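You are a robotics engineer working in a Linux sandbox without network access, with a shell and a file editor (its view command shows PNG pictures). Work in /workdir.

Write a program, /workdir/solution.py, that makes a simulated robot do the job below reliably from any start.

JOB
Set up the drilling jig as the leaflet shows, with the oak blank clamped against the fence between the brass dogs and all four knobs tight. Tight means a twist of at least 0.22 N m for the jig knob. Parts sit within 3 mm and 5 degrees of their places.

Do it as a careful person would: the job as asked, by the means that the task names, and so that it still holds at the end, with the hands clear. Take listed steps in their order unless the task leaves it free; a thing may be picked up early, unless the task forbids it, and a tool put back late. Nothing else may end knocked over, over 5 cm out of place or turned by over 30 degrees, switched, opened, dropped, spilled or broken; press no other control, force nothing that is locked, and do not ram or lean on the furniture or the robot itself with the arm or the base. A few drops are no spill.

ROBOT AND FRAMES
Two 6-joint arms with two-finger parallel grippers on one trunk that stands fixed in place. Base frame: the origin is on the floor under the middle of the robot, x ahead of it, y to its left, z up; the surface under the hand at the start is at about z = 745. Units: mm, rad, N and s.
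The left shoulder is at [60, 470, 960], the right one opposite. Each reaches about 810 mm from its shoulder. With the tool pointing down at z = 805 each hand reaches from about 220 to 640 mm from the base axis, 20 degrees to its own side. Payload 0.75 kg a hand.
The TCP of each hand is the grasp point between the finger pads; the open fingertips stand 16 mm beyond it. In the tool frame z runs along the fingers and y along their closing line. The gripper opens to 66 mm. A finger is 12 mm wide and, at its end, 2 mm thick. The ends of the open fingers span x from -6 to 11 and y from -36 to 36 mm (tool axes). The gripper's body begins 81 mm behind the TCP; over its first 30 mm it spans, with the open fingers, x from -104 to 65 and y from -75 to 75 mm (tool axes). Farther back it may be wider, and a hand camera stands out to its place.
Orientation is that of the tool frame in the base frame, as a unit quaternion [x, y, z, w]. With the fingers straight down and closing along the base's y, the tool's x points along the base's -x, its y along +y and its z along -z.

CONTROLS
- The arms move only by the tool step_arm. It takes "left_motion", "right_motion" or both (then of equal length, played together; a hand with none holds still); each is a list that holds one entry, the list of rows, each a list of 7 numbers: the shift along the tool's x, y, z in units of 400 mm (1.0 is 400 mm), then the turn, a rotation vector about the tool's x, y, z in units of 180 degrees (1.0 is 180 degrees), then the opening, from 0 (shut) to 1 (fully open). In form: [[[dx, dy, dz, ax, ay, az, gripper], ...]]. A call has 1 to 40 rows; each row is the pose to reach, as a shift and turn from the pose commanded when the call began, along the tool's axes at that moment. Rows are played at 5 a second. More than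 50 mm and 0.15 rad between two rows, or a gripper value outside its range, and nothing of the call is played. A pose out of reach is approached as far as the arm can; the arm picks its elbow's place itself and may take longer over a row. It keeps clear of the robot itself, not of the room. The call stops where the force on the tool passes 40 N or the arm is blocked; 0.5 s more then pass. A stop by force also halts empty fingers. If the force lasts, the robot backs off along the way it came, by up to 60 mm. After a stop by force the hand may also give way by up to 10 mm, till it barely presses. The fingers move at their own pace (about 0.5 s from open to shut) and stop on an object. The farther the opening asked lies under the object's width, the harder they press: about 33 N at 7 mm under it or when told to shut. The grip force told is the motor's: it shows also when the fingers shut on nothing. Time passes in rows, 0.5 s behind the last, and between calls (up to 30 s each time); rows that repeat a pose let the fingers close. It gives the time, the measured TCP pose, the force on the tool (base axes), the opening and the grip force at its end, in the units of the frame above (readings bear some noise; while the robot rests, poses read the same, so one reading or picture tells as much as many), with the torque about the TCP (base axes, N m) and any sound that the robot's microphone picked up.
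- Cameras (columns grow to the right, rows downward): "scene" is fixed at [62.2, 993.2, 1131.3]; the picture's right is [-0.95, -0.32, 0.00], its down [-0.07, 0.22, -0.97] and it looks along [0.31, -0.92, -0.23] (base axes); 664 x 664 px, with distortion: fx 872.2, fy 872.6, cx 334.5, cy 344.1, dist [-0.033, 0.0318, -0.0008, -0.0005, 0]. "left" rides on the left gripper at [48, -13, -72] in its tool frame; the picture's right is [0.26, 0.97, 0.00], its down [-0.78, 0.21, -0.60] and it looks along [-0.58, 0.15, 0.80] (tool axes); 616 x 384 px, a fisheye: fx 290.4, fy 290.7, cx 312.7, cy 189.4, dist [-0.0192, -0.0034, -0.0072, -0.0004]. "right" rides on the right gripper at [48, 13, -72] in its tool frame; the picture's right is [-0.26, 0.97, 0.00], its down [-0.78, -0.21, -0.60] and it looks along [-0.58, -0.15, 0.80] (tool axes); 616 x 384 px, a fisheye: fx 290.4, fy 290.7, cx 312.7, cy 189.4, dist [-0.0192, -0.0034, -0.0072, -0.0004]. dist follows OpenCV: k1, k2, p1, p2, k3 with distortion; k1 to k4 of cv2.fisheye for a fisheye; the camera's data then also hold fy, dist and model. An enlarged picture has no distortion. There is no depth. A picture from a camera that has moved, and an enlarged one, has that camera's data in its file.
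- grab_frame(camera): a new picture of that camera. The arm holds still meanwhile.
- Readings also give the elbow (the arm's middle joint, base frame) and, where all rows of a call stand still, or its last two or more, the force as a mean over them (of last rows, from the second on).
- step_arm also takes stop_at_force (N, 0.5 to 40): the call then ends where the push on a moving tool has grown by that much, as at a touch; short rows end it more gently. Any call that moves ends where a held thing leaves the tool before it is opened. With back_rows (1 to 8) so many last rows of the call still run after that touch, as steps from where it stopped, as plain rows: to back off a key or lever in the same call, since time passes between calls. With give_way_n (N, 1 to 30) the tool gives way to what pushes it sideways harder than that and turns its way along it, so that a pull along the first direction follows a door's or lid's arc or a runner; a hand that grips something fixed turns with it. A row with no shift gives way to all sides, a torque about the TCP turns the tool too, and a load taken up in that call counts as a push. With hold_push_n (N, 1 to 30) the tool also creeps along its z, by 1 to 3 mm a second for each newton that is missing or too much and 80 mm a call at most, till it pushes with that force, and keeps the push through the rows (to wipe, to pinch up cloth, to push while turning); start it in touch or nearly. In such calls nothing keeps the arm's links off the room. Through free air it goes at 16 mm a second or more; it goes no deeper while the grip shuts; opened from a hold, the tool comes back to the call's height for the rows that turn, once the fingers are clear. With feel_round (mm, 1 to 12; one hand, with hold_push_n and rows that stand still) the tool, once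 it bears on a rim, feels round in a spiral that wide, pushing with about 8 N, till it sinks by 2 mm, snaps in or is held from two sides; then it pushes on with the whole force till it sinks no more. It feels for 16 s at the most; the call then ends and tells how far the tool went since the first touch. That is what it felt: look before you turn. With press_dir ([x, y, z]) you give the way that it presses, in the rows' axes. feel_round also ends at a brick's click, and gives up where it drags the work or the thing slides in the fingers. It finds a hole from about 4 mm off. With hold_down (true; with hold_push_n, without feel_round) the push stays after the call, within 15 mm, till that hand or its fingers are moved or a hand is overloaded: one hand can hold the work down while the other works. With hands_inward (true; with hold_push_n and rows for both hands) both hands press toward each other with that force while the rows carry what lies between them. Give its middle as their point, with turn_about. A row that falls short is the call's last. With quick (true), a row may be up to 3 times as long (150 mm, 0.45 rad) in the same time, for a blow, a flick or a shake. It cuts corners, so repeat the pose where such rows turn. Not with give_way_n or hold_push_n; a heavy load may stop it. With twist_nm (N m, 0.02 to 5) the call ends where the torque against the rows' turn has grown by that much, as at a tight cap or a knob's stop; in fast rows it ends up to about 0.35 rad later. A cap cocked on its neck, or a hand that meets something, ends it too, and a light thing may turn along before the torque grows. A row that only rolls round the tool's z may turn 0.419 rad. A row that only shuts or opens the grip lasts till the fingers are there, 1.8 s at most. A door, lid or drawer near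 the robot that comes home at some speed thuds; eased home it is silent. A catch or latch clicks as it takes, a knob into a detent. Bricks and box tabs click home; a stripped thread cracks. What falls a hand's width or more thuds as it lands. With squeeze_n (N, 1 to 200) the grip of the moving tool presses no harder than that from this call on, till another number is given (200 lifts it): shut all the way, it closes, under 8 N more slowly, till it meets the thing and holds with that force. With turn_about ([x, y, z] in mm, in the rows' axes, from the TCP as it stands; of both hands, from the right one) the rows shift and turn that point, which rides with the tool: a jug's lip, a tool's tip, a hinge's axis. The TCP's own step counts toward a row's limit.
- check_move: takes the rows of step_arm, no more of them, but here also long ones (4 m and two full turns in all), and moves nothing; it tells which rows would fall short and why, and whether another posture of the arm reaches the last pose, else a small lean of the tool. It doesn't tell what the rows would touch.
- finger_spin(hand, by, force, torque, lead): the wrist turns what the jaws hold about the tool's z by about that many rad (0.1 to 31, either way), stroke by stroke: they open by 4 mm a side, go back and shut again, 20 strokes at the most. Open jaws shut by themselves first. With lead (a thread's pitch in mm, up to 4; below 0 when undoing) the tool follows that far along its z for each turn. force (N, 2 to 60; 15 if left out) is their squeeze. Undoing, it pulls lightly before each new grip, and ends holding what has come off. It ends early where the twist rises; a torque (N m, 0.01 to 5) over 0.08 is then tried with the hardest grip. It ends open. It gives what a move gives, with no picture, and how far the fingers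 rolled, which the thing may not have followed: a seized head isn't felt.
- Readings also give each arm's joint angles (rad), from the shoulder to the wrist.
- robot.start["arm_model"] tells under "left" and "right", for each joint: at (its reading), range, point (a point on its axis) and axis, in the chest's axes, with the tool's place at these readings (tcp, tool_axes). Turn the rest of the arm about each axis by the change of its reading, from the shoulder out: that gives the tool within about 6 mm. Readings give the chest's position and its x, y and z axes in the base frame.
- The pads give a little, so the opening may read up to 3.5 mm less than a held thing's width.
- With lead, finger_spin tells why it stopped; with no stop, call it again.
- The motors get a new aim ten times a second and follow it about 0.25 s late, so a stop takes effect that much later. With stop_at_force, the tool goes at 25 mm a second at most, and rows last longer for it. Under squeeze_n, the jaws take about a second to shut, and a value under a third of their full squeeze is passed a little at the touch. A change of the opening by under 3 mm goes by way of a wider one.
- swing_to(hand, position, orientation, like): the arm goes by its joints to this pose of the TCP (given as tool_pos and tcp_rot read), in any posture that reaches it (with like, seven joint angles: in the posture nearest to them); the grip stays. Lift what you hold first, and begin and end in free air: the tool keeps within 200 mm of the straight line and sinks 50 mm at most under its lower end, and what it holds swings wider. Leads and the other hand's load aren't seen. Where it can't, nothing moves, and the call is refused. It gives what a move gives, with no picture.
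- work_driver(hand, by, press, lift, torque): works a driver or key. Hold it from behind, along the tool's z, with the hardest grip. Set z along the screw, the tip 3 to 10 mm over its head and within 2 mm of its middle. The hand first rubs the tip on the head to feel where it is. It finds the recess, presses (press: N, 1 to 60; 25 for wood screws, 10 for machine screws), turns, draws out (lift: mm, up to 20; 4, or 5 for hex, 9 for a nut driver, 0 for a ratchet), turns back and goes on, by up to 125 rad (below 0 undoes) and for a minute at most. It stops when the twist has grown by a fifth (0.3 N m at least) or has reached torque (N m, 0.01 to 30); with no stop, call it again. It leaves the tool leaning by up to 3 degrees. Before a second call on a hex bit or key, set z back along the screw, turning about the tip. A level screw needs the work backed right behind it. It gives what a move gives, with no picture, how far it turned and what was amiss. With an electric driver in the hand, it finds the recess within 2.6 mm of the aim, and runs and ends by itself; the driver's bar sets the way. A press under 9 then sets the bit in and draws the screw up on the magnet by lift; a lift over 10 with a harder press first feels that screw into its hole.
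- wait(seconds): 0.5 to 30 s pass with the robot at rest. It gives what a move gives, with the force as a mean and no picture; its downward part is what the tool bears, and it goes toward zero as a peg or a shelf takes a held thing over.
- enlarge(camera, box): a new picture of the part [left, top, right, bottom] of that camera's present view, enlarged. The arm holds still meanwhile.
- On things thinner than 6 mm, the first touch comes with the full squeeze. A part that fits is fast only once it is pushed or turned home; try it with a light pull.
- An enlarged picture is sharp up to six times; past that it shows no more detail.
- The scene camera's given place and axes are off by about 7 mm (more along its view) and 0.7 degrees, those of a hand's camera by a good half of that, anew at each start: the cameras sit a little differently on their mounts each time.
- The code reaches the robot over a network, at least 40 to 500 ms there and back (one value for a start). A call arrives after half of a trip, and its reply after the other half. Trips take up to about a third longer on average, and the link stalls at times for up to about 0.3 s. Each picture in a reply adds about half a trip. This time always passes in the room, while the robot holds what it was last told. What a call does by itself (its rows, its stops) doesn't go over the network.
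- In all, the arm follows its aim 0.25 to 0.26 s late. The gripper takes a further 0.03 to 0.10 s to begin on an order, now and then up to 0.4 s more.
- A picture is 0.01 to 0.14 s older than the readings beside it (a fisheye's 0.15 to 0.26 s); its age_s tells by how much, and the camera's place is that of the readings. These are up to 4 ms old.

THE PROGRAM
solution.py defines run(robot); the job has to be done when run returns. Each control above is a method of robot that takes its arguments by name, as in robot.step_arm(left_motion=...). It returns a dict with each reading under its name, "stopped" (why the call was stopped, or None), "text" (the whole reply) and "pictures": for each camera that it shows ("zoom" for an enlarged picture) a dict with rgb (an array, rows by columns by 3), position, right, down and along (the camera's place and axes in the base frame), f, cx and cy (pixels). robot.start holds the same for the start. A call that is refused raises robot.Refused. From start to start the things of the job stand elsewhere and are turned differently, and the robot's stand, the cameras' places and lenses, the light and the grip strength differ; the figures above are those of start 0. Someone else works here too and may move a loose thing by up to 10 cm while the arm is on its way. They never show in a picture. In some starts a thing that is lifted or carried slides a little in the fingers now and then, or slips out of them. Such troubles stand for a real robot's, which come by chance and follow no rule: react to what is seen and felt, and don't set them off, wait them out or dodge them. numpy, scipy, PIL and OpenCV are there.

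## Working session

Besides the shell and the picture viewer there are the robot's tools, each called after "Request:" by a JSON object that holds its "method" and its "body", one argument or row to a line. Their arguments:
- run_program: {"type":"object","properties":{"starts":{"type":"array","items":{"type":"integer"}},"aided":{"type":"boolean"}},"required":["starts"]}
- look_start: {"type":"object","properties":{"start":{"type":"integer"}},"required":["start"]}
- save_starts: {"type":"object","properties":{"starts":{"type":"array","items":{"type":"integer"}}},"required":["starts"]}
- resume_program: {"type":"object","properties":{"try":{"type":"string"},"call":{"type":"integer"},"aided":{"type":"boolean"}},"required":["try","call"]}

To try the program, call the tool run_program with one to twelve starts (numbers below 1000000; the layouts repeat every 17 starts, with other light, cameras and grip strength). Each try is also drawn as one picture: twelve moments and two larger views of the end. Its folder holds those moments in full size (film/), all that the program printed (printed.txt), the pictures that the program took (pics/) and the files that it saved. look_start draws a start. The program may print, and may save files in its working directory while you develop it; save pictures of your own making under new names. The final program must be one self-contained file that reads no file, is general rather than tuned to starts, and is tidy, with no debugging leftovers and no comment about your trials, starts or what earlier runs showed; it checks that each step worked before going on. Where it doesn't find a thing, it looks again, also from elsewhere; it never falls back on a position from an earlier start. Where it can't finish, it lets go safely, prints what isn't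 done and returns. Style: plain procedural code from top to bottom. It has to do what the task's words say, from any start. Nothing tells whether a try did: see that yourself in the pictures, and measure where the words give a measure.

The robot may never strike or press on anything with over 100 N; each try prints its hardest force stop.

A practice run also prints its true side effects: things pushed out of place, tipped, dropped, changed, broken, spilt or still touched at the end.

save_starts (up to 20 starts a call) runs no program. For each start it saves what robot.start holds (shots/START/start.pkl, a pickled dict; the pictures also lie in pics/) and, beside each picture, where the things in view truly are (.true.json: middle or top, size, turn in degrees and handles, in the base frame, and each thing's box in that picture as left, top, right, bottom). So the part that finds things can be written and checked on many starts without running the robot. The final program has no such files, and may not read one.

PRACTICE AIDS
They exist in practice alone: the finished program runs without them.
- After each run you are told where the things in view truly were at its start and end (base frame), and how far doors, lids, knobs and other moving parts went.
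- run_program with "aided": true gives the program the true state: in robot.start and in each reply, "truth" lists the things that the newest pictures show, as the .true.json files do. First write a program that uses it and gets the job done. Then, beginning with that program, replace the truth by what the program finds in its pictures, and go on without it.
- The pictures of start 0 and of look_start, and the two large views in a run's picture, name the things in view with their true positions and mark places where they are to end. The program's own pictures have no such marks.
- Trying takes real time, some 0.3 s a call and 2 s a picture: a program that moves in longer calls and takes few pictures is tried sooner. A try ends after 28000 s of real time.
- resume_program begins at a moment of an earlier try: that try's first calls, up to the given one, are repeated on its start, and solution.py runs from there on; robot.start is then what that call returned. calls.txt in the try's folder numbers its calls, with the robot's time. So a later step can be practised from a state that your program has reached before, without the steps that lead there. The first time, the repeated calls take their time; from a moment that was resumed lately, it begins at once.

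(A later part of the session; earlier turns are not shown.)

```bash
cd /workdir; cat src/p6.py
```

```text
# ---------------------------------------------------------------- handling

SHOULDER_ONLY = np.eye(6)[1]


def line_to(h, T):
    """Joint targets along the straight line to a pose near by."""
    start = true_pose(h)
    d = gap(start, T)
    count = int(length(d[:3]) / 15 + length(d[3:]) / 0.15) + 1
    poses = [pose(start[:3, 3] + d[:3] * s, rot(d[3:] * s) @ start[:3, :3]) for s in np.arange(1, count + 1) / count]
    return [q for q in (joints_near(h, P) for P in poses) if q is not None] or [ARMS[h]['q']]


def move_to(h, T, pace, **options):
    return not drive(h, line_to(h, T), pace, **options)['stopped']


def lever(h, point):
    """How a point of the tool moves, and how the tool turns, with each joint."""
    T, J = chain(h, ARMS[h]['q'], True)
    return np.vstack([J[:3] + np.cross(J[3:].T, T[:3, :3] @ point).T, J[3:]])


def miss_below(h, T, point):
    """By how much a point would miss its place in T if the shoulder alone lowered it, and that shoulder angle."""
    now, arc = true_pose(h), lever(h, point)[:, 1]
    miss = np.r_[apply(T, point) - apply(now, point), gap(now, T)[3:]]
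    return miss - arc * miss[2] / arc[2], miss[2] / arc[2]


def wrist_step(h, point, miss):
    L, weight = lever(h, point), np.array([1, 1, 0, 15, 15, 80])
    L = L - np.outer(L[:, 1], L[2]) / L[2, 1]
    return np.r_[0, 0, 0, np.linalg.lstsq(L[:, 3:] * weight[:, None], miss * weight, rcond=None)[0]]


def poise(h, T, point, height, pace):
    """Go to where the shoulder alone would lower the tool by height onto T."""
    q = joints_near(h, T)
    if q is not None:
        move_to(h, true_pose(h, q + SHOULDER_ONLY * height / lever(h, point)[2, 1]), pace)


def line_up(h, T, point, within, turn_within=0.02):
    """The big joints stick and jump, so the wrist does the fine aiming over T."""
    for _ in range(6):
        miss, fall = miss_below(h, T, point)
        if length(miss[:2]) > 3.5 or length(miss[3:5]) > 0.03 or fall < 0.003:
            poise(h, T, point, 12, 4.0)
            poise(h, T, point, 6, 2.0)
        elif length(miss[:2]) > within or abs(miss[5]) > turn_within:
            drive(h, [ARMS[h]['q'] + wrist_step(h, point, miss)], 1.0)
        else:
            break


def shoulder(h, angle, pace=2.0):
    return drive(h, [ARMS[h]['q'] + angle * SHOULDER_ONLY], pace, free=False)


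def dab(h, T, point, push=0.011):
    """Lower the tool onto T by the shoulder, and on by an angle that presses with a few newtons."""
    return shoulder(h, miss_below(h, T, point)[1] + push)


def stir(h, T, point, radius, turn, phase):
    """Keep pressing and rub the point round its place in T."""
    arm, miss = ARMS[h], miss_below(h, T, point)[0]
    ring = [np.r_[radius * size * rot((phase + k * 1.1) * Z) @ X, 0, 0, turn * np.sin(1.9 * k + phase)]
            for k, size in enumerate([0.4, 0.6, 0.8, 1, 1, 1, 1, 1, 0.7, 0.5, 0])]
    commands = np.array(lead(h, arm['q'], [arm['q'] + wrist_step(h, point, miss + step) for step in ring], 9.0)[0])
    commands[:, 1] = arm['command'][1] + 0.002
    return send(h, commands)


def set_fingers(h, opening, rows=4, **options):
    arm = ARMS[h]
    send(h, [arm['q'] + arm['lag'][:, 0]] * rows, float(np.clip(opening, 0, FULL_OPENING)), **options)
    return arm['width']


def holding(h):
    arm = ARMS[h]
    return -5 < arm['width'] - arm['held']['width'] < 3.5


def held_pose(h):
    return true_pose(h) @ ARMS[h]['held']['grip']


def widest_opening(part, T, width):
    """Share the free room round the part between the inside and the outside of the fingers."""
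    heights = height_map(things(part))
    for extra in (14, 11, 8, 6):
        if headroom(widened(heights, extra // 2 - 1), apply(T, fingers(width + extra))) > 0.5:
            return min(width + extra, FULL_OPENING)
    return width + 4


def withdraw(h, opening=FULL_OPENING):
    """Draw the fingers out backwards, and rise."""
    T = true_pose(h)
    back = Z - T[:3, 2]
    move_to(h, shifted(T, back / length(back) * 22), 7.0, free=False)
    move_to(h, shifted(T, back / length(back) * 22 + 26 * Z), 13.0, opening=opening, rest=2)


def lose(part, T):
    """Note that a part is not at T, where it was thought to be."""
    part.update(pose=None, home=None, last=T)
    for arm in ARMS.values():
        if arm['held'] is part:
            arm['held'] = None


def find_again(part, T, view):
    """The pose of a part that is to be picked up, from a close view; None if it is not there."""
    kind, others = part['kind'], things(part)
    spread = (4, 4, 1, 1, 1, 4 if SHAPES[kind]['period'] or abs(T[2, 2]) < 0.5 else 0.01)
    fits = [fit(kind, T, [view], spread, (10, 7, 4, 3, 2, 2), others, by_colour=2)]
    if fits[0]['match'] < 0.85:
        fits += [fit(kind, shifted(T, [dx, dy, 0]), [view], spread, (7, 4, 3, 2, 2), others) for dx, dy in product((0, -4, 4), repeat=2)]
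    found = max(fits, key=lambda f: f['match'] * f['good'])
    fill = filled(kind, found['pose'], [view], others)
    WORLD['log'].append(('pick', view, kind, found))  # dev
    print('pick', kind, view['hand'], 'tilt %.0f' % np.degrees(np.arccos(-view['tool'][2, 2])), T[:3, 3], gap(T, found['pose'])[:3], 'match %.2f seen %.2f fill %.2f' % (found['match'], found['seen'], fill))  # dev
    there = belief(kind, found['match'], fill * 2.2) > 0.52 or (kind == 'washer' and found['match'] > 0.7)
    return found['pose'] if there else None


def pick(plan):
    """Look at the part once more from close by, grasp it and lift it clear."""
    part, h, G, width = plan['part'], plan['hand'], plan['grasp']['pose'], plan['grasp']['width']
    arm = ARMS[h]
    part['failed'].append(plan['key'])
    if not travel(h, shifted(plan['source'] @ G, 48 * Z), FULL_OPENING):
        return False
    found = find_again(part, plan['source'], look(h))
    if found is None:
        WORLD['refuted'].append((part['kind'], middle_of(part['kind'], part['pose'])))
        lose(part, part['pose'])
        return False
    part['pose'], T = found, found @ G
    move_to(h, shifted(T, 22 * Z), 13.0, opening=widest_opening(part, T, width))
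    poise(h, T, 10 * Z, 6, 4.0)
    line_up(h, T, 10 * Z, 1.0, 0.03)
    for _ in range(2):
        if miss_below(h, T, 10 * Z)[1] > 0.002:
            dab(h, T, 10 * Z, 0.0)
    miss = apply(T, 10 * Z) - apply(true_pose(h), 10 * Z)  # dev
    opening = arm['opening']
    if plan['grasp'].get('scrapes') or miss_below(h, T, 10 * Z)[1] > 0.006:
        dab(h, T, 10 * Z, 0.008 * plan['grasp'].get('scrapes', 0))
        send(h, [arm['command']] * 5, 0)
    else:
        set_fingers(h, 0, 5)
    grip = inv(true_pose(h)) @ part['pose']
    grip[1, 3] -= apply(grip, apply(G, 12 * Z))[1]
    width = width if plan['grasp']['exact'] else float(np.clip(arm['width'] + 1, width - 5, width + 3))
    part.update(grip=grip, settled=grip, width=width, last=part['pose'], pose=None)
    arm['held'] = part
    print('  miss', miss, apply(T, 10 * Z) - apply(true_pose(h), 10 * Z), 'width', arm['width'])  # dev
    if holding(h):
        move_to(h, shifted(true_pose(h), 30 * Z), 10.0, free=False)
    if not holding(h):
        lose(part, part['last'])
        set_fingers(h, opening)
        withdraw(h)
    return arm['held'] is part


def let_go(h, spare=4.0):
    """Open the fingers a little and draw them out."""
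    part, T = ARMS[h]['held'], held_pose(h)
    if holding(h):
        part['pose'], ARMS[h]['held'] = T, None
    else:
        lose(part, T)
    set_fingers(h, part['width'] + spare)
    withdraw(h)


def measure_grip(h, view):
    """Correct where the held part sits in the fingers from a picture of it: near where it settled there,
    unless the picture clearly shows that it has slid or swung."""
    part, tool, others = ARMS[h]['held'], view['tool'], things()
    kind, reaches = part['kind'], (8, 6, 4, 3, 2, 2)
    spread = (2, 0.7, 0.6, 1.2, 1.2, 1.5) if kind in ('dog', 'post') else (2, 0.7, 1.5, 1.5, 3, 1.5)
    found = fit(kind, tool @ part['settled'], [view], spread, reaches, others, tool)
    if found['match'] < 0.8:
        starts = [tool @ about(8 * Z, [dx, 0, dz, 0, swing, 0]) @ part['settled']
                  for dx, dz, swing in product((-5, 0, 5), (-4, 0, 5), (-0.3, -0.12, 0, 0.12, 0.3))]
        other = max((fit(kind, T, [view], (3, 1, 3, 2, 6, 2), reaches, others, tool) for T in starts), key=lambda f: f['good'] * f['match'])
        print('  regrip? %.2f %d -> %.2f %d' % (found['match'], found['good'], other['match'], other['good']), gap(found['pose'], other['pose']) * [1, 1, 1, 57, 57, 57])  # dev
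        if other['match'] > max(found['match'] + 0.15, 0.65) and other['good'] > max(1.15 * found['good'], 18):
            found, part['settled'] = other, inv(tool) @ other['pose']
    WORLD['log'].append(('grip', view, kind, found))  # dev
    print('  grip', gap(part['grip'], inv(tool) @ found['pose']) * [1, 1, 1, 57, 57, 57], 'match %.2f good %d' % (found['match'], found['good']))  # dev
    part['grip'] = inv(tool) @ found['pose']


def fits_there(h, T):
    """Whether the arm reaches T with the gripper's body clear."""
    return joints_for(h, T) is not None and headroom(height_map(things()), apply(T, BODY)) > 2


def move_plate(T):
    """Note the plate's new place, and with it that of all that is on it."""
    WORLD['plate']['pose'] = pose([*T[:2, 3], MAT], rot(heading(T) * Z))
    for part in mounted():
        part['pose'] = WORLD['plate']['pose'] @ part['home']


def in_the_way():
    return things(WORLD['plate']) + [(arm['held']['kind'], held_pose(h)) for h, arm in ARMS.items() if arm['held']]


def measure_plate(view):
    """The plate's pose as this view shows it, or None if it is not where it was. The fence, once on, shows it too."""
    plate, riders = WORLD['plate'], [('fence', part['home']) for part in mounted() if part['kind'] == 'fence']
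    found = fit('plate', plate['pose'], [view], (1.3, 1.3, 0.8, 0.2, 0.2, 0.5), (8, 5, 3, 2, 2), in_the_way(), riders=riders)
    WORLD['log'].append(('plate', view, 'plate', found))  # dev
    print('  plate', gap(plate['pose'], found['pose']) * [1, 1, 1, 57, 57, 57], 'match %.2f good %d' % (found['match'], found['good']), np.sqrt(np.diag(found['covariance']))[:3])  # dev
    if found['match'] < 0.5:
        return None
    move_plate(found['pose'])
    return found['pose']


def overview(h):
    """Measure the whole plate, and the fence on it, from farther away; returns the view."""
    plate = WORLD['plate']
    for yaw in (0.0, 0.6, -0.6):
        centre = apply(plate['pose'], [0, 0, 30])
        view = inspect(h, centre, 250 + 100 * abs(yaw), yaw) or views_of([centre], 300, yaw)[0]
        found = fit('plate', plate['pose'], [view], (5, 5, 1, 0.25, 0.25, 2), (12, 8, 5, 3, 2, 2), in_the_way())
        WORLD['log'].append(('over', view, 'plate', found))  # dev
        print('  overview', gap(plate['pose'], found['pose']) * [1, 1, 1, 57, 57, 57], 'match %.2f good %d' % (found['match'], found['good']))  # dev
        found = found if found['match'] > 0.65 else search_plate(view)
        if found:
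            break
    else:
        raise GaveUp('the plate is not to be seen')
    move_plate(found['pose'])
    for part in mounted():
        if part['kind'] == 'fence':
            fence = fit('fence', found['pose'] @ part['home'], [view], (1, 1, 0.2, 0.1, 0.1, 0.5), (5, 3, 2, 2), things(part, plate))
            print('  fence', gap(part['home'], inv(found['pose']) @ fence['pose']) * [1, 1, 1, 57, 57, 57], 'match %.2f' % fence['match'])  # dev
            part['home'] = inv(found['pose']) @ fence['pose']
    return view


def set_down(h, spot, lands):
    """Lower the held part to a pose from which it comes to rest as lands, and let it go.
    If it has swung too far in the fingers for that, it is let go as it hangs."""
    part = ARMS[h]['held']
    planned = spot @ GRASPS[part['kind']][part['failed'][-1][1]]['pose']
    travel(h, shifted(planned, 30 * Z))
    if holding(h):
        measure_grip(h, look(h))
        T, points = spot @ inv(part['grip']), part_points(part['kind'])
        if not fits_there(h, T):
            T = shifted(planned, (apply(spot, points)[:, 2].min() - apply(planned @ part['grip'], points)[:, 2].min()) * Z)
        poise(h, T, part['grip'][:3, 3], 6, 5.0)
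        dab(h, T, part['grip'][:3, 3], 0.005)
    print('  set down', spot[:3, 3], gap(spot, held_pose(h)) * [1, 1, 1, 57, 57, 57])  # dev
    let_go(h, 8.0)
    if part['pose'] is not None:
        part['pose'] = pose([*part['pose'][:2, 3], lands[2, 3]], lands[:3, :3])


def shed(h):
    """The part has tipped over between the fingers: let it fall from low over a free spot, leaning so that it lands flat."""
    part = ARMS[h]['held']
    kind, key, maps = part['kind'], part['failed'][-1], clearance_maps(things())
    holds = [hold for spot in free_spots(kind, pose(), maps, 30) for hold in holds_at(kind, shifted(spot, 14 * Z), maps, [key]).values()]
    if holds:
        spot = min(holds, key=lambda hold: hold[0])[1]
        travel(h, spot @ spin(0.4, X) @ GRASPS[kind][key[1]]['pose'])
    let_go(h, 8.0)


# ---------------------------------------------------------------- putting parts in

# free: where the part is let go, from its home; stages: how far above that it meets an edge, how
# widely it is stirred and turned there to find its way in, and the height to which it then goes down
FITS = {
    'insert': dict(free=(0, 0, 9), stages=[(9, 1.2, 0.012, 0)]),
    'fence': dict(free=(0, 0, 0), stages=[(49, 1.0, 0.008, 0)]),
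    'blank': dict(free=(-20, 0, 8), stages=[(12, 1.2, 0.01, 0)]),
    'arm': dict(free=(0, 0, 0), stages=[(27, 1.3, 0, 15), (9, 0, 0.035, 0)]),
    'dog': dict(free=(0, 0, 0), stages=[(18, 1.3, 0, 0)]),
    'post': dict(free=(0, 0, 0), stages=[(18, 1.3, 0, 0)]),
    'washer': dict(free=(0, 0, 4.5), stages=[(8.5, 1.2, 0, 0)]),
    'knob': dict(free=(0, 0, 11), stages=[(0, 1.2, 0, None)]),
}


def end_heights(h, seat):
    """How high the ends of the held part's underside are over its seat."""
    _, _, half_x, half_y, _, _ = SHAPES[ARMS[h]['held']['kind']]['solids'][0]
    return apply(held_pose(h), np.outer([-0.8, 0.8], X) * half_x * bool(half_y))[:, 2] - seat[2, 3]


def height_over(h, seat):
    return end_heights(h, seat).max()


def has_sunk(h, seat, level, enough):
    """Whether the pressed part has passed the edge at that level; in doubt it is pressed on from where it is."""
    if level - enough < height_over(h, seat) < level - 1.8:
        shoulder(h, 0.01)
    return height_over(h, seat) < level - enough


def find_way_in(h, seat_of, level, radius, turn, down_to):
    """Dab the part onto its seat, and then all round it, until it sinks past the edge at that level and on down to a height."""
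    part, seat, enough = ARMS[h]['held'], seat_of(False), 3.0 if down_to is None else 4.0
    for attempt in range(12):
        if attempt:
            shoulder(h, -0.015, 3.0)
        if attempt % 2 == 1 and holding(h):
            seat = seat_of(True)
        wide, phase = np.sqrt(max(attempt - 1, 0)) * 0.6, 2.4 * attempt
        aim = seat @ pose(wide * radius * rot(phase * Z) @ X, rot(wide * turn * np.sin(1.7 * phase) * Z))
        T, foot = shifted(aim @ inv(part['grip']), level * Z), part['grip'][:3, 3]
        if not holding(h) or not fits_there(h, T):
            return False
        line_up(h, T, foot, 0.5, turn / 2 or 0.03)
        before = miss_below(h, T, foot)[0]  # dev
        r = dab(h, T, foot)
        if height_over(h, seat) > level - 0.3:
            r = dab(h, T, foot, 0.016)
        print('  dab', attempt, 'aim', gap(seat, aim)[[0, 1, 5]] * [1, 1, 57], 'poised', -before[[0, 1, 3, 4, 5]] * [1, 1, 57, 57, 57], 'landed', (gap(seat, held_pose(h)) - level * np.r_[Z, 0, 0, 0]) * [1, 1, 1, 57, 57, 57], 'F', r[h + '_ft_force'][2])  # dev
        if not has_sunk(h, seat, level, enough):
            r = stir(h, T, foot, radius, turn, phase)
            print('    stirred', (gap(seat, held_pose(h)) - level * np.r_[Z, 0, 0, 0]) * [1, 1, 1, 57, 57, 57], 'F', r[h + '_ft_force'][2])  # dev
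            if not has_sunk(h, seat, level, enough):
                continue
        if down_to is None or sink(h, seat, down_to) < max(down_to + 5, level - 9):
            return holding(h)
        print('  not in', end_heights(h, seat))  # dev
        move_to(h, shifted(true_pose(h), (level + 2 - end_heights(h, seat).min()) * Z), 4.0, free=False)
    return False


def sink(h, seat, level):
    """Lower the part step by step to a height over its seat, stirring it where it sticks; returns the height reached.
    A long part may only have tipped in the fingers, with one end caught, which a picture shows."""
    part, stuck = ARMS[h]['held'], 0
    while stuck < 3 and holding(h):
        now, before = held_pose(h), height_over(h, seat)
        height = max(level - 1.5 * (level == 0), before - 10)
        T = pose([*(now[:2, 3] + seat[:2, 3]) / 2, seat[2, 3] + height], seat[:3, :3]) @ inv(part['grip'])
        move_to(h, T, 3.5, free=False)
        print('  sink', (gap(seat, held_pose(h)) - level * np.r_[Z, 0, 0, 0]) * [1, 1, 1, 57, 57, 57], 'F', WORLD['robot'].log[-1]['r'][h + '_ft_force'])  # dev
        if height_over(h, seat) < level + 2.5:
            break
        if height_over(h, seat) > before - 3:
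            stuck += 1
            stir(h, true_pose(h), part['grip'][:3, 3], 0.8, 0, stuck)
    if SHAPES[part['kind']]['solids'][0][3] and holding(h):
        measure_grip(h, look(h))
        print('  ends', end_heights(h, seat) - level)  # dev
    return height_over(h, seat)


def seat_finder(plan):
    """A function that gives the pose at which the part is to be let go, if asked from a new picture."""
    h, relative, plates = plan['hand'], inv(WORLD['plate']['pose']) @ plan['target'], [WORLD['plate']['pose']]

    def seat_of(anew):
        if anew:
            view = look(h)
            measure_grip(h, view)
            found = measure_plate(view)
            WORLD['plate']['astray'] = found is None
            plates.append(WORLD['plate']['pose'] if found is None else found)
        return plates[-1] @ relative
    return seat_of


def approach(plan, seat_of):
    """Carry the part over its place, measure both and come down close."""
    h, part = plan['hand'], plan['part']
    level, relative = FITS[part['kind']]['stages'][0][0], inv(WORLD['plate']['pose']) @ plan['target']
    for attempt in range(2):
        if attempt:
            overview(h)
        if not travel(h, shifted(WORLD['plate']['pose'] @ relative @ inv(part['grip']), (level + 22) * Z)) or not holding(h):
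            return False
        seat = seat_of(True)
        if not WORLD['plate']['astray']:
            break
    poise(h, shifted(seat @ inv(part['grip']), level * Z), part['grip'][:3, 3], 6, 3.5)
    return holding(h)


def put_in(plan):
    """Bring the held part to its seat; says whether it is there, ready to be let go."""
    h, kind, seat_of = plan['hand'], plan['part']['kind'], seat_finder(plan)
    if not approach(plan, seat_of):
        return False
    if kind == 'knob':
        return start_thread(h, seat_of)
    return all(find_way_in(h, seat_of, *stage) for stage in FITS[kind]['stages'])


# shifts (x, z) and turns from a place, from which fits begin when a part is checked there
CHECKS = {'insert': [(0, 0, 0)], 'washer': [(0, 0, 0), (0, 2.5, 0)],
          'knob': list(product([0], (0, -2.5, 2.5), (0, 0.35, -0.35))),
          'blank': list(product((0, -4, -8), (0, 4), (0, 0.06, -0.06)))}


def see_at(part, place, view):
    """Fit a part near a place on the plate; the result's pose is in the plate's frame.
    In its pocket the insert shows as an inlay, outlined all round by a dark gap."""
    kind, plate = part['kind'].replace('insert', 'inlay'), measure_plate(view)
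    plate = WORLD['plate']['pose'] if plate is None else plate
    play = {'blank': 4.0, 'knob': 1.5}.get(kind, 0.6)
    fits = [fit(kind, plate @ shifted(place, [dx, 0, dz]) @ spin(turn), [view], (play, play, 3, 2, 2, 20 if kind == 'knob' else 2),
                (8, 5, 3, 2, 2), things(part), plate) for dx, dz, turn in CHECKS.get(part['kind'], [(0, dz, 0) for dz in (0, 4, 8, 13, 19)])]
    found = max(fits, key=lambda f: f['match'] * min(f['good'], 25))
    fill = 1.0 if kind == 'washer' else filled(kind, found['pose'], [view], things(part))
    WORLD['log'].append(('home', view, kind, found))  # dev
    print('  home', gap(place, inv(plate) @ found['pose']) * [1, 1, 1, 57, 57, 57], 'match %.2f good %d fill %.2f' % (found['match'], found['good'], fill))  # dev
    sight = view['camera'][:3, 3] - apply(found['pose'], 40 * Z)
    vague = kind in ('dog', 'post') and (length(sight[:2]) < 0.33 * sight[2] or found['good'] < 16)
    sure = found['match'] * min(1.0, fill / 0.45) > 0.52 and found['good'] > 10 and not vague
    return dict(found, pose=inv(plate) @ found['pose'], world=found['pose'], sure=sure)


def check_at(h, part, place):
    """The fit of a part near a place on the plate, from here or else from other sides; None if it is not there."""
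    found = see_at(part, place, look(h))
    for yaw in (0.0, 0.7, -0.7):
        if not found['sure']:
            for view in views_of([apply(WORLD['plate']['pose'], place[:3, 3] + 15 * Z)], 170, yaw, 15 if not yaw else 5):
                found = see_at(part, place, view)
    return found if found['sure'] else None
```

```bash
cd /workdir; cat src/p7.py src/p8.py
```

```text
# ---------------------------------------------------------------- pushing with the fingertips

PRESS_POINTS = {'insert': [(0, 0, 18), (12, 12, 18), (-12, -12, 18), (-12, 12, 18), (12, -12, 18)], 'fence': [(-95, 0, 36), (95, 0, 36)],
                'arm': [(-24, 0, 14)], 'dog': [(0, 0, 40)], 'post': [(0, 0, 45)]}


def fingertip_plan(maps, places):
    """The cost, the hand, and its pose about its shut fingertips, that reaches all these places most easily."""
    options = [(max(strain(h, shifted(G, place)) for place in places) + (abs(tilt) / 18) ** 1.5, h, G)
               for h, yaw, tilt in product(ARMS, range(0, 360, 15), TILTS) for G in [grasp_at(0, yaw * DEG, tilt * DEG, 0, 0)]]
    best = (np.inf, None, None)
    for cost, h, G in sorted(options, key=lambda option: option[0]):
        if cost < best[0]:
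            best = min(best, (cost + max(crowding(maps, shifted(G, place), 0) for place in places), h, G), key=lambda option: option[0])
    return best


def press(part, top, proud):
    """Press a point of a part down by proud, and on with a few newtons; returns the hand used."""
    _, h, G = fingertip_plan(clearance_maps(things(part)), [top + 3 * Z])
    if h is None:
        raise GaveUp('no hand can press it home')
    T, tip = shifted(G, top), inv(G)[:3, 3]
    if travel(h, shifted(T, 25 * Z), 0):
        poise(h, T, tip, 6, 5.0)
        line_up(h, T, tip, 1.0, 0.1)
        r = dab(h, T, tip, 0.017 + min(proud, 10) / 500)
        print('  pressed', h, 'proud %.1f' % proud, gap(T, true_pose(h))[:3], r[h + '_ft_force'])  # dev
        withdraw(h)
    return h


def rear_of(part, way, level):
    """The point at this level behind a part's middle from which it is pushed along the way."""
    middle = middle_of(part['kind'], part['pose'])
    return np.r_[middle[:2], level] + way * ((apply(part['pose'], part_points(part['kind'])) - middle) @ way).min()


def shove(part, way, level, distance):
    """Push a part along the way with the shut fingertips at this level; returns the hand used."""
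    rear = rear_of(part, way, level)
    _, h, G = fingertip_plan(clearance_maps(things(part)), [rear - 12 * way, rear + distance * way])
    if h is None:
        raise GaveUp('no hand can push it')
    tips = apply(G, fingers(0))
    bulge = (tips[tips[:, 2] < apply(part['pose'], part_points(part['kind']))[:, 2].max() - level] @ way).max()
    start = shifted(G, rear - (7 + bulge) * way)
    if travel(h, shifted(start, 35 * Z), 0):
        poise(h, start, inv(G)[:3, 3], 5, 6.0)
        dab(h, start, inv(G)[:3, 3], 0.0)
        move_to(h, shifted(G, rear + (distance - bulge) * way - 1.5 * Z), 3.0, free=False)
        print('  pushed', h, 'tilt %.0f' % np.degrees(np.arccos(-G[2, 2])), 'by %.1f' % distance, apply(true_pose(h) @ inv(G), bulge * way) - rear, WORLD['robot'].log[-1]['r'][h + '_ft_force'])  # dev
        move_to(h, shifted(true_pose(h), 3 * Z - 9 * way), 5.0, free=False)
        move_to(h, shifted(true_pose(h), 60 * Z), 13.0)
        set_fingers(h, FULL_OPENING)
    return h


def nudge(part):
    """Push a part that is hard to grasp to where there is more room; says whether that was possible."""
    kind, maps, options = part['kind'], clearance_maps(things(part)), []
    points = apply(part['pose'], part_points(kind))
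    long_axis = part['pose'][:3, 2 if kind in ('dog', 'post') and abs(part['pose'][2, 2]) < 0.5 else 0]
    for turn, distance in product(np.arange(0, 360, 90 if np.ptp(points[:, :2], axis=0).max() > 45 else 45), (20, 35)):
        way = rot((np.arctan2(long_axis[1], long_axis[0]) + turn * DEG) * Z) @ X
        rear = rear_of(part, way, 0.0)
        level = max(1 - headroom(maps[10], np.array([rear - 10 * way, rear])), points[:, 2].min() + 2.5)
        if level < points[:, 2].max() - 1 and all(headroom(maps[1], points + s * way) > -2.5 for s in range(5, distance + 6, 5)):
            holds = holds_at(kind, shifted(part['pose'], distance * way), maps)
            cost = min((GRASPS[kind][k]['cost'] + cost for (_, k), (cost, _) in holds.items()), default=np.inf)
            cost += distance / 30 + fingertip_plan(maps, [rear + level * Z + s * way for s in (-12, distance)])[0]
            options.append((cost, way, level, distance))
    cost, *push = min(options, key=lambda option: option[0], default=(np.inf,))
    part['nudged'] += 1
    print('nudge', kind, cost, push)  # dev
    if cost < np.inf:
        shove(part, *push)
        lose(part, shifted(part['pose'], push[0] * push[2]))
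    return cost < np.inf


# ---------------------------------------------------------------- knobs

PITCH, LOBE = 1.25, np.pi / 3
KNOB_OPENING, KNOB_SQUEEZE, KNOB_TWIST = 58.0, 14.0, 0.42
FREE_RUN = 33.5


def arc(h, K, G, start, end):
    """Joint targets that turn the hand, at G on a knob, round the knob's axis in K."""
    count = int(abs(end - start) / (0.39 if G[2, 2] < -0.99999999 else 0.135)) + 1
    targets = [joints_near(h, K @ spin(start + (end - start) * (k + 1) / count) @ G) for k in range(count)]
    return [q for q in targets if q is not None] or [ARMS[h]['q']]


def start_thread(h, seat_of):
    """Set the knob on its stud and turn it a little; it has caught the thread when it cannot be lifted."""
    part = ARMS[h]['held']
    for attempt in range(3):
        if attempt:
            shoulder(h, -0.015, 3.0)
            poise(h, seat_of(True) @ inv(part['grip']), part['grip'][:3, 3], 10, 15.0)
        if not find_way_in(h, seat_of, *FITS['knob']['stages'][0]):
            return False
        seat, K, G = seat_of(False), shifted(held_pose(h), -5 * Z), inv(part['grip'])
        for k in range(3):
            drive(h, arc(h, K, G, -FIRST_TURN * k / 3, -FIRST_TURN * (k + 1) / 3), 40.0, free=False)
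        low = height_over(h, seat)
        print('  turned', gap(seat, held_pose(h)) * [1, 1, 1, 57, 57, 57], WORLD['robot'].log[-1]['r'][h + '_ft_force'])  # dev
        shoulder(h, -0.014)
        print('  pulled', gap(seat, held_pose(h)) * [1, 1, 1, 57, 57, 57], WORLD['robot'].log[-1]['r'][h + '_ft_force'])  # dev
        if holding(h) and height_over(h, seat) < min(low + 3, 0):
            return True
    return False


def stroke_plan(part):
    """The hand and grasp that turn a knob farthest at a time, and the knob's headings between which they can."""
    maps, options = clearance_maps(things(part)), []
    K, step = pose(part['pose'][:3, 3]), 5 * DEG
    for h, grasp in product(ARMS, GRASPS['knob']):
        poses = [K @ spin(k * step) @ grasp['pose'] for k in range(72)]
        joints = [joints_for(h, T, 0.05) if grasp['exact'] and strain(h, T) < np.inf else None for T in poses]
        free = [q is not None and q[2] > 0.62 and crowding(maps, shifted(T, -7 * Z), KNOB_OPENING) < 2 for q, T in zip(joints, poses)]
        run = 0
        for k in range(1, 144):
            here, before = k % 72, (k - 1) % 72
            run = run + 1 if free[here] and free[before] and np.abs(joints[here] - joints[before]).max() < 0.3 else 0
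            if run * step > LOBE / 2:
                options.append((4.5 / (run * step) + 0.4 * grasp['cost'], h, grasp['pose'], (k - run) * step, k * step))
    if not options:
        raise GaveUp('no hand can turn the knob')
    return min(options, key=lambda option: option[0])[1:]


def take_knob(h, K, G, start, end, squeeze):
    """Open the fingers, carry them round the knob from one heading to another and shut them on it."""
    arm, targets = ARMS[h], arc(h, K, G, start, end)
    commands = lead(h, arm['q'], targets, np.inf)[0]
    send(h, [arm['q'] + arm['lag'][:, 0]] * 2 * (arm['opening'] == 0) + commands, KNOB_OPENING)
    for _ in range(3):
        if length(gap(true_pose(h), K @ spin(end) @ G)[:3]) > 3:
            drive(h, targets[-1:], 4.0)
    set_fingers(h, 0, 4, squeeze_n=squeeze)


def turn_knob(h, K, G, start, end, **options):
    """Turn the held knob; returns the heading reached and the twist that the knob withstands there."""
    arm = ARMS[h]
    commands = lead(h, arm['q'], arc(h, K, G, start, end), np.inf)[0]
    reply = send(h, commands + commands[-1:], **options)
    middle, along = (start + end) / 2, true_pose(h)[:3, 2]
    reached = middle + wrap(heading(true_pose(h) @ inv(G)) - middle)
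    print('  stroke %.0f of %.0f' % (np.degrees(start - reached), np.degrees(start - end)), gap(K @ spin(reached), true_pose(h) @ inv(G))[:3], 'w', arm['width'], 'tq %.2f' % (np.dot(reply[h + '_torque'], along) / along[2]), 'F', reply[h + '_ft_force'])  # dev
    return reached, np.dot(reply[h + '_torque'], along) / along[2]


def inch_knob(h, K, G, angle, end):
    """Turn the held knob in small steps until it withstands enough twist or its lobes part the fingers."""
    narrowest, felt = ARMS[h]['width'], 0.0
    while angle > end + 0.03 and felt < KNOB_TWIST and 31 < ARMS[h]['width'] < narrowest + 3:
        goal = max(angle - (0.17 if felt < 0.22 else 0.08), end)
        angle, felt = goal, turn_knob(h, K, G, angle, goal)[1]
        narrowest = min(narrowest, ARMS[h]['width'])
    return angle, felt


def see_knob(h, part):
    """The knob's place and heading as seen from between the open fingers, or None."""
    found = see_at(part, part['home'], look(h))
    if not found['sure']:
        return None
    part['home'] = pose([*part['home'][:2, 3], found['pose'][2, 3]], rot(heading(found['pose']) * Z))
    move_plate(WORLD['plate']['pose'])
    return pose(found['world'][:3, 3]), heading(found['world'])


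def tighten(part, home):
    """Screw a started knob down: in long strokes while it surely runs free, then in small steps, so that the
    twist never grows enough to drag the plate. It is tight when it sits on its seat and withstands enough twist."""
    h, G, low, high = stroke_plan(part)
    print('tighten', h, 'tilt %.0f window %.0f' % (np.degrees(np.arccos(-G[2, 2])), np.degrees(high - low)), 'call', WORLD['robot'].n)  # dev
    K, angle = pose(part['pose'][:3, 3]), high
    if not travel(h, shifted(K @ spin(angle) @ G, 35 * Z), KNOB_OPENING):
        return False
    seen, tight, turned, squeeze = see_knob(h, part), False, 0.0, KNOB_SQUEEZE
    if seen:
        move_to(h, seen[0] @ spin(angle) @ G, 7.0)
    while seen and not tight and turned < 55:
        K, phase = seen
        part['free'] = min(part['free'], (part['home'][2, 3] - home[2, 3]) / PITCH * 2 * np.pi - 1.5)
        if part['free'] > 0.7:
            for _ in range(2 if high - low > 4 else 4):
                take_knob(h, K, G, angle, high, KNOB_SQUEEZE)
                angle, felt = turn_knob(h, K, G, high, max(low, high - part['free']), twist_nm=0.25)
                step = max(high - angle, 0.3)
                K, turned = shifted(K, -step / (2 * np.pi) * PITCH * Z), turned + step
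                part['free'] = (part['free'] - step) * (felt < 0.3)
                if part['free'] <= 0.7 or step < high - low - 0.3:
                    break
            felt = 0.0
        else:
            start = high - (high - phase) % LOBE if (high - phase) % LOBE < high - low - 0.2 else high
            take_knob(h, K, G, angle, start, squeeze)
            angle, felt = inch_knob(h, K, G, start, low)
            turned += max(start - angle, 1.0)
            squeeze = min(squeeze + 4 * (angle > low + 0.03), 26)
        set_fingers(h, KNOB_OPENING, 2)
        seen = see_knob(h, part)
        tight = bool(seen) and part['home'][2, 3] - home[2, 3] < 2 and felt >= KNOB_TWIST
        print('   above %.1f' % (part['home'][2, 3] - home[2, 3]), seen and 'slip %.0f' % np.degrees(wrap(seen[1] - angle, LOBE)), 'turned %.1f free %.1f' % (turned, part['free']), 'TIGHT' * int(tight))  # dev
    set_fingers(h, KNOB_OPENING, 1, squeeze_n=200)
    withdraw(h)
    overview(h)
    return tight


# ---------------------------------------------------------------- the job

# the leaflet's steps in order: part, its name and its home, from its place (mm) and heading (degrees) on the plate
STEPS = [(kind, f'{side} {name}'.strip(), pose((x, sign * y, z), rot(yaw * DEG * Z)))
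         for kind, name, (x, y, z), yaw in [('insert', 'square insert', (29, 0, 12), 0), ('fence', 'fence', (70, 0, 30), 90),
                                            ('washer', 'fence washer', (70, 120, 66), 0), ('knob', 'fence knob', (70, 120, 68), 0),
                                            ('dog', 'brass dog', (30, 90.2, 12), 0), ('blank', 'oak blank', (31, 0, 30), 90),
                                            ('post', 'heel post', (-70, 55, 12), 0), ('arm', 'clamp arm', (-22, 55, 48), 0),
                                            ('washer', 'clamp washer', (-22, 55, 62), 0), ('knob', 'clamp knob', (-22, 55, 64), 0)]
         for side, sign in ([('left', 1), ('right', -1)] if y else [('', 0)])]


def find_plate(views):
    """Find the plate in the first pictures, or else from other places high over the table."""
    places = [('right', -250, 0.2), ('right', -60, 0.3), ('right', -450, 0.2), ('left', 100, 0.3), ('left', 300, 0.2)]
    while views or places:
        if not views:
            h, y, tilt = places.pop(0)
            travel(h, hand_pose([360, y, 1000], 0, tilt))
            views.append(look(h))
        view = views.pop(0)
        found = search_plate(view)
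        if found:
            WORLD['plate']['pose'] = found['pose']
            add_sighting(view, found)
            solve_errors()
            return view['hand']
    raise GaveUp('the plate is not to be seen')


def get_bearings(robot):
    """Find the plate, calibrate both arms on it and find the loose parts."""
    WORLD.update(plate=new_part('plate'), mat=np.array([[200.0, -800], [750, 800]]), refuted=[])
    PARTS.extend(new_part(kind) for kind, count in STOCK.items() for _ in range(count))
    views = [make_view(h, robot.start['pictures'][h]) for h in ('right', 'left')]
    for h, arm in ARMS.items():
        resync(h, arm['command'])
    first = find_plate(views)
    WORLD['mat'] = WORLD['plate']['pose'][:2, 3] + [-50, 0] + np.array([-MAT_HALF, MAT_HALF])
    close = [view for h in sorted(ARMS, key=lambda h: h != first) for view in calibrate(h, 9)]
    views = first_survey()
    for view in close + views:
        aim_view(view)
    for h in ARMS:
        learn_tint(h, [view for view in close + views if view['hand'] == h])
    measure_mat(views)
    bounds = WORLD['mat'] + [[-90], [90]]
    if not locate(STOCK, views, bounds, 0.6):
        views += second_survey()
        locate(STOCK, views, bounds, 0.53)
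    add_strips()
    WORLD['log'] += [('survey', view, 'plate', WORLD['plate'].copy()) for view in close + views]  # dev


def next_plan(kind, home):
    """The best plan to bring a loose part of a kind to a home, or None. Parts on that home's side come first."""
    plate = WORLD['plate']['pose']
    goal = plate @ shifted(home, FITS[kind]['free'])
    best, plans = np.inf, [None]
    for aside, part in sorted(((abs(p['pose'][1, 3] - plate[1, 3] - 2.5 * home[1, 3]) / 250, p) for p in loose(kind)), key=lambda option: option[0]):
        if aside + EASY / 2 < best:
            plan = plan_for(part, goal)
            if plan['cost'] + aside < best:
                best = plan['cost'] + aside
                plans.append(plan)
    return plans[-1]


def put_back(h):
    """Lift the held part clear and return it to where it was taken from."""
    part = ARMS[h]['held']
    move_to(h, shifted(true_pose(h), 40 * Z), 6.0, free=False)
    if holding(h):
        set_down(h, part['last'], part['last'])
    elif ARMS[h]['width'] > 0.8:
        shed(h)
    else:
        lose(part, held_pose(h))


def mount(part, home, found):
    """Note that a part is at its home; a knob keeps its height and heading on the thread."""
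    knob = part['kind'] == 'knob'
    part.update(home=pose([*home[:2, 3], found[2, 3]], rot(heading(found) * Z)) if knob else home, free=FREE_RUN)
    move_plate(WORLD['plate']['pose'])


def settle(h, part, home):
    """Check a part that lies at or near its home, and push or press it the rest of the way; says whether it is home."""
    kind, place = part['kind'], inv(WORLD['plate']['pose']) @ part['pose']
    home = min(variants(kind, home), key=lambda V: length(gap(V, place)[3:]))
    place = shifted(home, [place[0, 3] - home[0, 3], 0, 0] if kind == 'blank' else 7.5 * Z * (kind == 'knob'))
    for attempt in range(6):
        found = check_at(h, part, place)
        if found is None:
            lose(part, part['pose'])
            return False
        plate, T = WORLD['plate']['pose'], found['pose']
        if kind == 'insert':
            T = shifted(home, 8 * Z * (found['match'] < 0.9))
        part['pose'], miss = plate @ T, gap(home, T)
        if kind == 'blank':
            miss[0] = min(miss[0], 0.0)
            short = 80 * abs(miss[5]) - miss[0]
            if short < 1.6 + 0.3 * attempt or miss[2] > 3 or attempt == 5:
                break
            h, place = shove(part, plate[:3, 0], MAT + 38, short + 5 + 2 * attempt), home
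        elif kind in PRESS_POINTS:
            points = np.array(PRESS_POINTS[kind])
            proud = (apply(T, points) - apply(home, points))[:, 2]
            k = attempt % 5 if kind == 'insert' else proud.argmax()
            if (proud[k] < 1.6 + 0.4 * attempt and (attempt or kind != 'insert')) or length(miss[:2]) > 5 or attempt == 5:
                break
            h = press(part, apply(part['pose'], points[k]), proud[k])
        else:
            break
    if length(miss[:2]) > 3 or miss[2] > {'knob': 12, 'washer': 5}.get(kind, 3):
        return False
    mount(part, home, T)
    return True


def lies_near(part, home):
    """Whether a loose part lies where a push or a press may bring it home."""
    kind, place = part['kind'], inv(WORLD['plate']['pose']) @ part['pose']
    miss = min((gap(V, place) for V in variants(kind, home)), key=lambda d: length(d[3:]))
    if kind == 'blank':
        return -26 < miss[0] < 3 and abs(miss[1]) < 2.5 and length(miss[3:]) < 0.15
    return kind != 'knob' and length(miss[:2]) < 4 and length(miss[3:]) < 0.2


def slipped_in(plan):
    """Whether the part has left the fingers right over its place, so that it may lie there."""
    h = plan['hand']
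    return ARMS[h]['width'] < 0.8 and plan['part']['kind'] != 'knob' and length(gap(held_pose(h), plan['target'])[:2]) < 12


def stage(plan):
    """Carry a part to the place from which it is to be taken anew."""
    if pick(plan):
        set_down(plan['hand'], plan['target'], plan['lands'])
        plan['part']['staged'] += 1
        plan['part']['failed'].remove(plan['key'])


def install(kind, home):
    """Bring one part of a kind to its home on the plate, trying again whenever a step fails; returns the part."""
    for attempt in range(14):
        for part in missing(kind):
            if 'last' in part:
                look_for(kind, part.pop('last'))
        for part in loose(kind):
            if lies_near(part, home) and attempt % 2 and settle(busy_hand(), part, home):
                return part
        plan = next_plan(kind, home)
        if plan is None and missing(kind) and look_for(kind):
            continue
        awkward = loose(kind) if plan is None else [plan['part']] * int(plan['cost'] > 9 + 4 * plan['part']['nudged'] and len(plan['part']['failed']) > 1)
        if any(nudge(part) for part in awkward):
            continue
        if plan is None:
            raise GaveUp('it is not to be seen, or no hand can take it to its place')
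        h, part = plan['hand'], plan['part']
        print('==', kind, home[:3, 3], h, 'cost %.1f' % plan['cost'], 'staged' * ('lands' in plan), 'call', WORLD['robot'].n, WORLD['robot'].log[-1]['r'].get('time_s'))  # dev
        if 'lands' in plan:
            stage(plan)
        elif pick(plan) and not put_in(plan) and not slipped_in(plan):
            put_back(h)
        elif ARMS[h]['held']:
            let_go(h)
            part['pose'] = plan['target'] if part['pose'] is None else part['pose']
            if settle(h, part, home):
                return part
    raise GaveUp('it did not go in')


def fetch_early():
    """Move the parts that the growing jig would shield to places where they stay within reach."""
    homes = [(kind, WORLD['plate']['pose'] @ home) for kind, _, home in STEPS]
    for kind in ('dog', 'blank', 'post', 'arm', 'knob'):
        last = max(k for k, step in enumerate(STEPS) if step[0] == kind)
        for part in loose(kind):
            later = clearance_maps(things(part) + homes[:last])
            sources, shielded = (holds_at(kind, part['pose'], maps) for maps in (clearance_maps(things(part)), later))
            ease = [min((GRASPS[kind][k]['cost'] + cost for (_, k), (cost, _) in holds.items()), default=np.inf) for holds in (sources, shielded)]
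            print('  early', kind, part['pose'][:3, 3], ease)  # dev
            if ease[1] > max(ease[0] + 1.5, EASY):
                plan = staging_plan(part, sources, seats(kind, homes[last][1], later), later)
                if plan['cost'] < np.inf:
                    stage(plan)


def do_step(kind, home):
    """Put a part in; a knob is also screwed tight, and put on anew if it has come off."""
    if kind == 'knob' and not any(part['kind'] == 'knob' and part['home'][0, 3] < 0 for part in mounted()):
        for blank in [part for part in mounted() if part['kind'] == 'blank']:
            views_of([blank['pose'][:3, 3]], 200, 0.0, 15)
            if not settle(busy_hand(), blank, blank['home']):
                raise GaveUp('the blank has left its place')
    part = None
    for _ in range(5):
        part = part or install(kind, home)
        if kind == 'fence':
            overview(busy_hand())
        if kind != 'knob' or tighten(part, home):
            return
        if check_at(busy_hand(), part, part['home']) is None:
            lose(part, part['pose'])
            part = None
    raise GaveUp('it did not come tight')


def run(robot):
    begin(robot)
    WORLD['log'] = Log()  # dev
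    steps = list(STEPS)
    try:
        get_bearings(robot)
        fetch_early()
        while steps:
            keep_state(len(STEPS) - len(steps))  # dev
            do_step(steps[0][0], steps[0][2])
            steps.pop(0)
        print('The jig is set up.')
    except (GaveUp, robot.Refused) as reason:
        print(f'Stopped at the {steps[0][1]}: {reason}. Not done: {", ".join(step[1] for step in steps)}.')
    for h, arm in ARMS.items():
        if arm['held']:
            put_back(h)
        park(h)
```

```bash
cd /workdir; cat src/devtail.py src/exphead.py src/build.sh src/mk.sh; cat dev/c.sh; cat dev/ed.py; cat dev/t39.py; cat dev/t46.py
```

```text
import contextlib, pickle, time, traceback
np.set_printoptions(suppress=True, linewidth=220, precision=1)
class Budget(Exception): pass
class Proxy:
    def __init__(s,robot,n=0): s.r=robot; s.start=robot.start; s.Refused=robot.Refused; s.n=n; s.log=[]; s.limit=n+200; s.truth=None
    def __getattr__(s,name):
        f=getattr(s.r,name)
        def g(**kw):
            if s.n>s.limit: s.limit+=60; raise Budget()
            t=time.time(); before={h:a['command'].copy() for h,a in ARMS.items()}; r=f(**kw); s.n+=1
            s.log.append(dict(before=before,kw=kw,n=s.n,name=name,dt=time.time()-t,rows=len((kw.get('left_motion') or kw.get('right_motion') or [[]])[0]),r={k:v for k,v in r.items() if k not in('pictures','truth')}) if name!='grab_frame' else dict(s.log[-1] if s.log else dict(r={}),n=s.n,name=name,rows=0,before=before,dt=time.time()-t))
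            odd=' | '.join(l for l in r['text'].split('\n') if not l.startswith(('left','right','chest','time','stops so far'))) if name=='step_arm' else ''
            if r.get('stopped') or odd: print('#',s.n,'STOPPED' if r.get('stopped') else 'NOTE',r.get('stopped'),odd[:200])
            s.truth=r.get('truth')
            return r
        return g
def keep_state(k):
    W={a:b for a,b in WORLD.items() if a not in('robot','log')}; pickle.dump((WORLD['robot'].n,W,ARMS,PARTS),open(f'state{k}.pkl','wb')); dump()
def dump():
    pickle.dump(list(WORLD.get('log',[])),open('views.pkl','wb')); pickle.dump(WORLD['robot'].log,open('calls.pkl','wb'))
class Log(list):
    def append(s,e):
        t,v,k,f=e
        if 'packed' not in v: v['packed']=dict(v,rgb=cv2.imencode('.jpg',v['rgb'],[cv2.IMWRITE_JPEG_QUALITY,97,cv2.IMWRITE_JPEG_SAMPLING_FACTOR,cv2.IMWRITE_JPEG_SAMPLING_FACTOR_444])[1],clear=np.packbits(v['clear']),open=np.packbits(v['open']),call=WORLD['robot'].n) if 'rgb' in v else {}
        list.append(s,(t,v['packed'],k,dict(f,others=things())))
    def __iadd__(s,L):
        for e in L: s.append(e)
        return s
job=run
import os
START=int(os.getcwd().split('start')[-1]) if 'start' in os.getcwd() else -1
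SKIP={}; BUDGET=220; FAILS=[]; MAXFAIL=2
DROPPING=False; TIGHTEN=True; ARMED=[]; RNG=np.random.default_rng(START+1)
DROPS=[*RNG.choice([2,3,13,14],2,False),*RNG.choice([4,5,15,16],2,False),*RNG.choice([0,1,6,7,8,9,10,11,12],2,False)]
NAMES={'insert':'insert','fence':'fence','blank':'blank','dog':'dog','post':'post','arm':'clamp arm','washer':'washer','knob':'knob'}
real_look,real_send,real_approach,real_tighten,real_look_for=look,send,approach,tighten,look_for
SEEN={}
def look(h):
    v=real_look(h); L=WORLD['robot'].truth
    if L:
        L=L if isinstance(L,list) else L.get('things',L); v['truth']=L
        for t in L: SEEN[t['name'],tuple(np.round(t['centre']))]=t
    return v
def look_for(kind,last=None):
    SEEN.clear(); t=time.time(); n=WORLD['robot'].n; ok=real_look_for(kind,last)
    known=[middle_of(kind,p['pose']) for p in PARTS if p['kind']==kind and p['pose'] is not None and (p['home'] is not None or not p['failed'])]
    print('LOOKED',kind,ok,'last',last is not None and last[:3,3],'calls',WORLD['robot'].n-n,'%.0fs'%(time.time()-t),'truth',[(np.round(t['centre']).tolist(),t.get('tilt')) for t in SEEN.values() if NAMES[kind] in t['name'] and 'strip' not in t['name'] and all(length(k-t['centre'])>12 for k in known)])
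    return ok
def approach(plan,seat_of):
    if ARMED==['step']: ARMED[:]=['now']
    return real_approach(plan,seat_of)
def send(h,commands,openings=None,**o):
    if ARMED==['now'] and len(commands)>4 and ARMS[h]['held']:
        ARMED.clear(); k=int(RNG.integers(1,len(commands)-2)); part=ARMS[h]['held']
        real_send(h,commands[:k+2],[0]*k+[min(66,part['width']+6)]*2); print('DROPPED',part['kind'],held_pose(h)[:3,3],'in plate',apply(inv(WORLD['plate']['pose']),held_pose(h)[:3,3]))
        return dict(real_send(h,[commands[k+1]]*4,0),stopped='dev drop')
    return real_send(h,commands,openings,**o)
def tighten(part,home): return real_tighten(part,home) if TIGHTEN else True
real_step=do_step
def do_step(kind,home):
    k=[i for i,s in enumerate(STEPS) if s[0]==kind and length(home[:3,3]-s[2][:3,3])<1][0]; rb=WORLD['robot']
    if k in SKIP.get(START,()): return
    rb.limit=rb.n+BUDGET+200*(kind=='knob' and TIGHTEN); ARMED[:]=['step']*(DROPPING and k in DROPS)
    try: real_step(kind,home)
    except (Budget,GaveUp) as e:
        print('STEP FAILED',k,kind,repr(e)); FAILS.append(k); rb.limit=rb.n+80
        if len(FAILS)>=MAXFAIL: raise GaveUp('dev abort')
        for h,arm in ARMS.items():
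            if arm['held']: put_back(h)
            elif not arm['parked']: set_fingers(h,max(arm['width'],arm['opening'])+10,squeeze_n=200); withdraw(h)
    rb.limit=rb.n+80
def run(robot):
    t0=time.time(); rb=Proxy(robot)
    with open('out.txt','w',buffering=1) as f, contextlib.redirect_stdout(f):
        try: job(rb)
        except Exception: traceback.print_exc(file=f)
        dump(); print('fails',FAILS,'calls',rb.n,'real %d'%(time.time()-t0))
    print(''.join(open('out.txt').readlines()[-2:])[:300])

def load_state(path):
    n,W,A,P=pickle.load(open(path,'rb')); rb=WORLD['robot']; WORLD.update(W); ARMS.clear(); ARMS.update(A); PARTS[:]=P; rb.n=n; WORLD['log']=Log(); note(rb.start)
    for a in ARMS.values():
        if a['doubt'].shape!=(12,12): a['doubt']=np.diag([2,4,3,2,2,2,1,2,2,1,1,1])**2/1e6
def of(kind): return [p for p in PARTS if p['kind']==kind]
def extra(r): return ' | '.join(l for l in r['text'].split('\n') if not l.startswith(('left','right','chest','time')))
def step_home(k): return STEPS[k][0],STEPS[k][2]
def truth_near(h,name,T,tag):
    r=WORLD['robot'].grab_frame(camera=h); v=make_view(h,r['pictures'][h]); L=r['truth']; L=L if isinstance(L,list) else L.get('things',L)
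    pl=[t for t in L if 'plate' in t['name']]
    c=[t for t in L if name in t['name']]
    if c:
        t=min(c,key=lambda t:length(np.array(t['centre'])-T)); print('TRUTH',tag,'mine',T,'true',t['centre'],t['foot_top_z'],'tilt',t['tilt'],'diff',np.array(t['centre'])-T,'plate',pl and pl[0]['centre'],WORLD['plate']['pose'][:3,3],'tool',true_pose(h)[:3,3])
    else: print('TRUTH',tag,'not seen')
    WORLD['log'].append((tag,v,'plate',WORLD['plate'].copy())); return v
def job(robot):
    WORLD.clear(); WORLD['robot']=robot; body(robot)
#!/bin/bash
cd /workdir/src; cat p[0-9].py > /workdir/dev/core.py; cat p[0-9].py devtail.py > /workdir/dev/full.py
#!/bin/bash
cd /workdir; src/build.sh; cat dev/full.py src/exphead.py dev/$1 > solution.py
#!/bin/bash
grep -v -E "NOTE None stops so far" | sed 's/\[ */[/g; s/  */ /g' | cut -c1-${1:-160}
def sub(path, old, new, count=1):
    s=open(path).read()
    assert s.count(old)>=1, (path, old[:70])
    assert count!=1 or s.count(old)==1, ('many', path, old[:70])
    open(path,'w').write(s.replace(old,new))
def between(path, start, end, new):
    s=open(path).read(); a=s.index(start); b=s.index(end,a+1) if end else len(s)
    open(path,'w').write(s[:a]+new+s[b:])
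from dv import *
import collections
n,W,A,P=pickle.load(open('/workdir/runs/024_start21/state13.pkl','rb')); WORLD.update(W); ARMS.update(A); PARTS[:]=P
part=loose('arm')[0]; print(part['pose'],WORLD['mat']); maps=clearance_maps(things(part)); rows=[]
for k,g in enumerate(GRASPS['arm']):
    T=part['pose']@g['pose']; s=strain('right',T)
    if s<np.inf: rows.append((k,g['exact'],round(g['cost'],1),round(s,1),T[:3,3].round().tolist(),round(T[2,1],2),round(headroom(maps[6],apply(T,BODY)),1),round(headroom(maps[1],apply(T,fingers(g['width']+4))),1),round(apply(T,fingers(g['width']+4))[:,2].min(),1)))
for r in rows: print(r)
from dv import *
import sys
def show(run,name,at,n=4,half=36):
    N,W,A,P=pickle.load(open(f'/workdir/runs/{run}/state0.pkl','rb')); ARMS.clear(); ARMS.update(A)
    tp=np.array([t for t in truth(int(run.split('start')[1])) if 'plate' in t['name']][0]['centre']); c=np.array(at)+np.r_[W['plate']['pose'][:2,3]-tp[:2],0]
    V=[unpack(v) for t,v,k,f in views(run) if t=='search' and any(name in x['name'] and length(np.array(x['centre'])-at)<6 for x in v.get('truth',[]))]
    V=[v for v in V if sample(v['open'],project(v,c[None]))[0]>0]
    V=V[:2]+sorted(V[2:],key=lambda v:length(v['camera'][:3,3]-c))[:n-2]; print(run,len(V))
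    return [np.ascontiguousarray(crop(v,[],c,half,3)) for v in (V*n)[:n]]
if __name__=='__main__': sheet(show('027_start37','washer',[514,-51,787],5)+show('027_start37','washer',[395,-363,767],5)+show('027_start45','washer',[545,-473,767],5),5)
```

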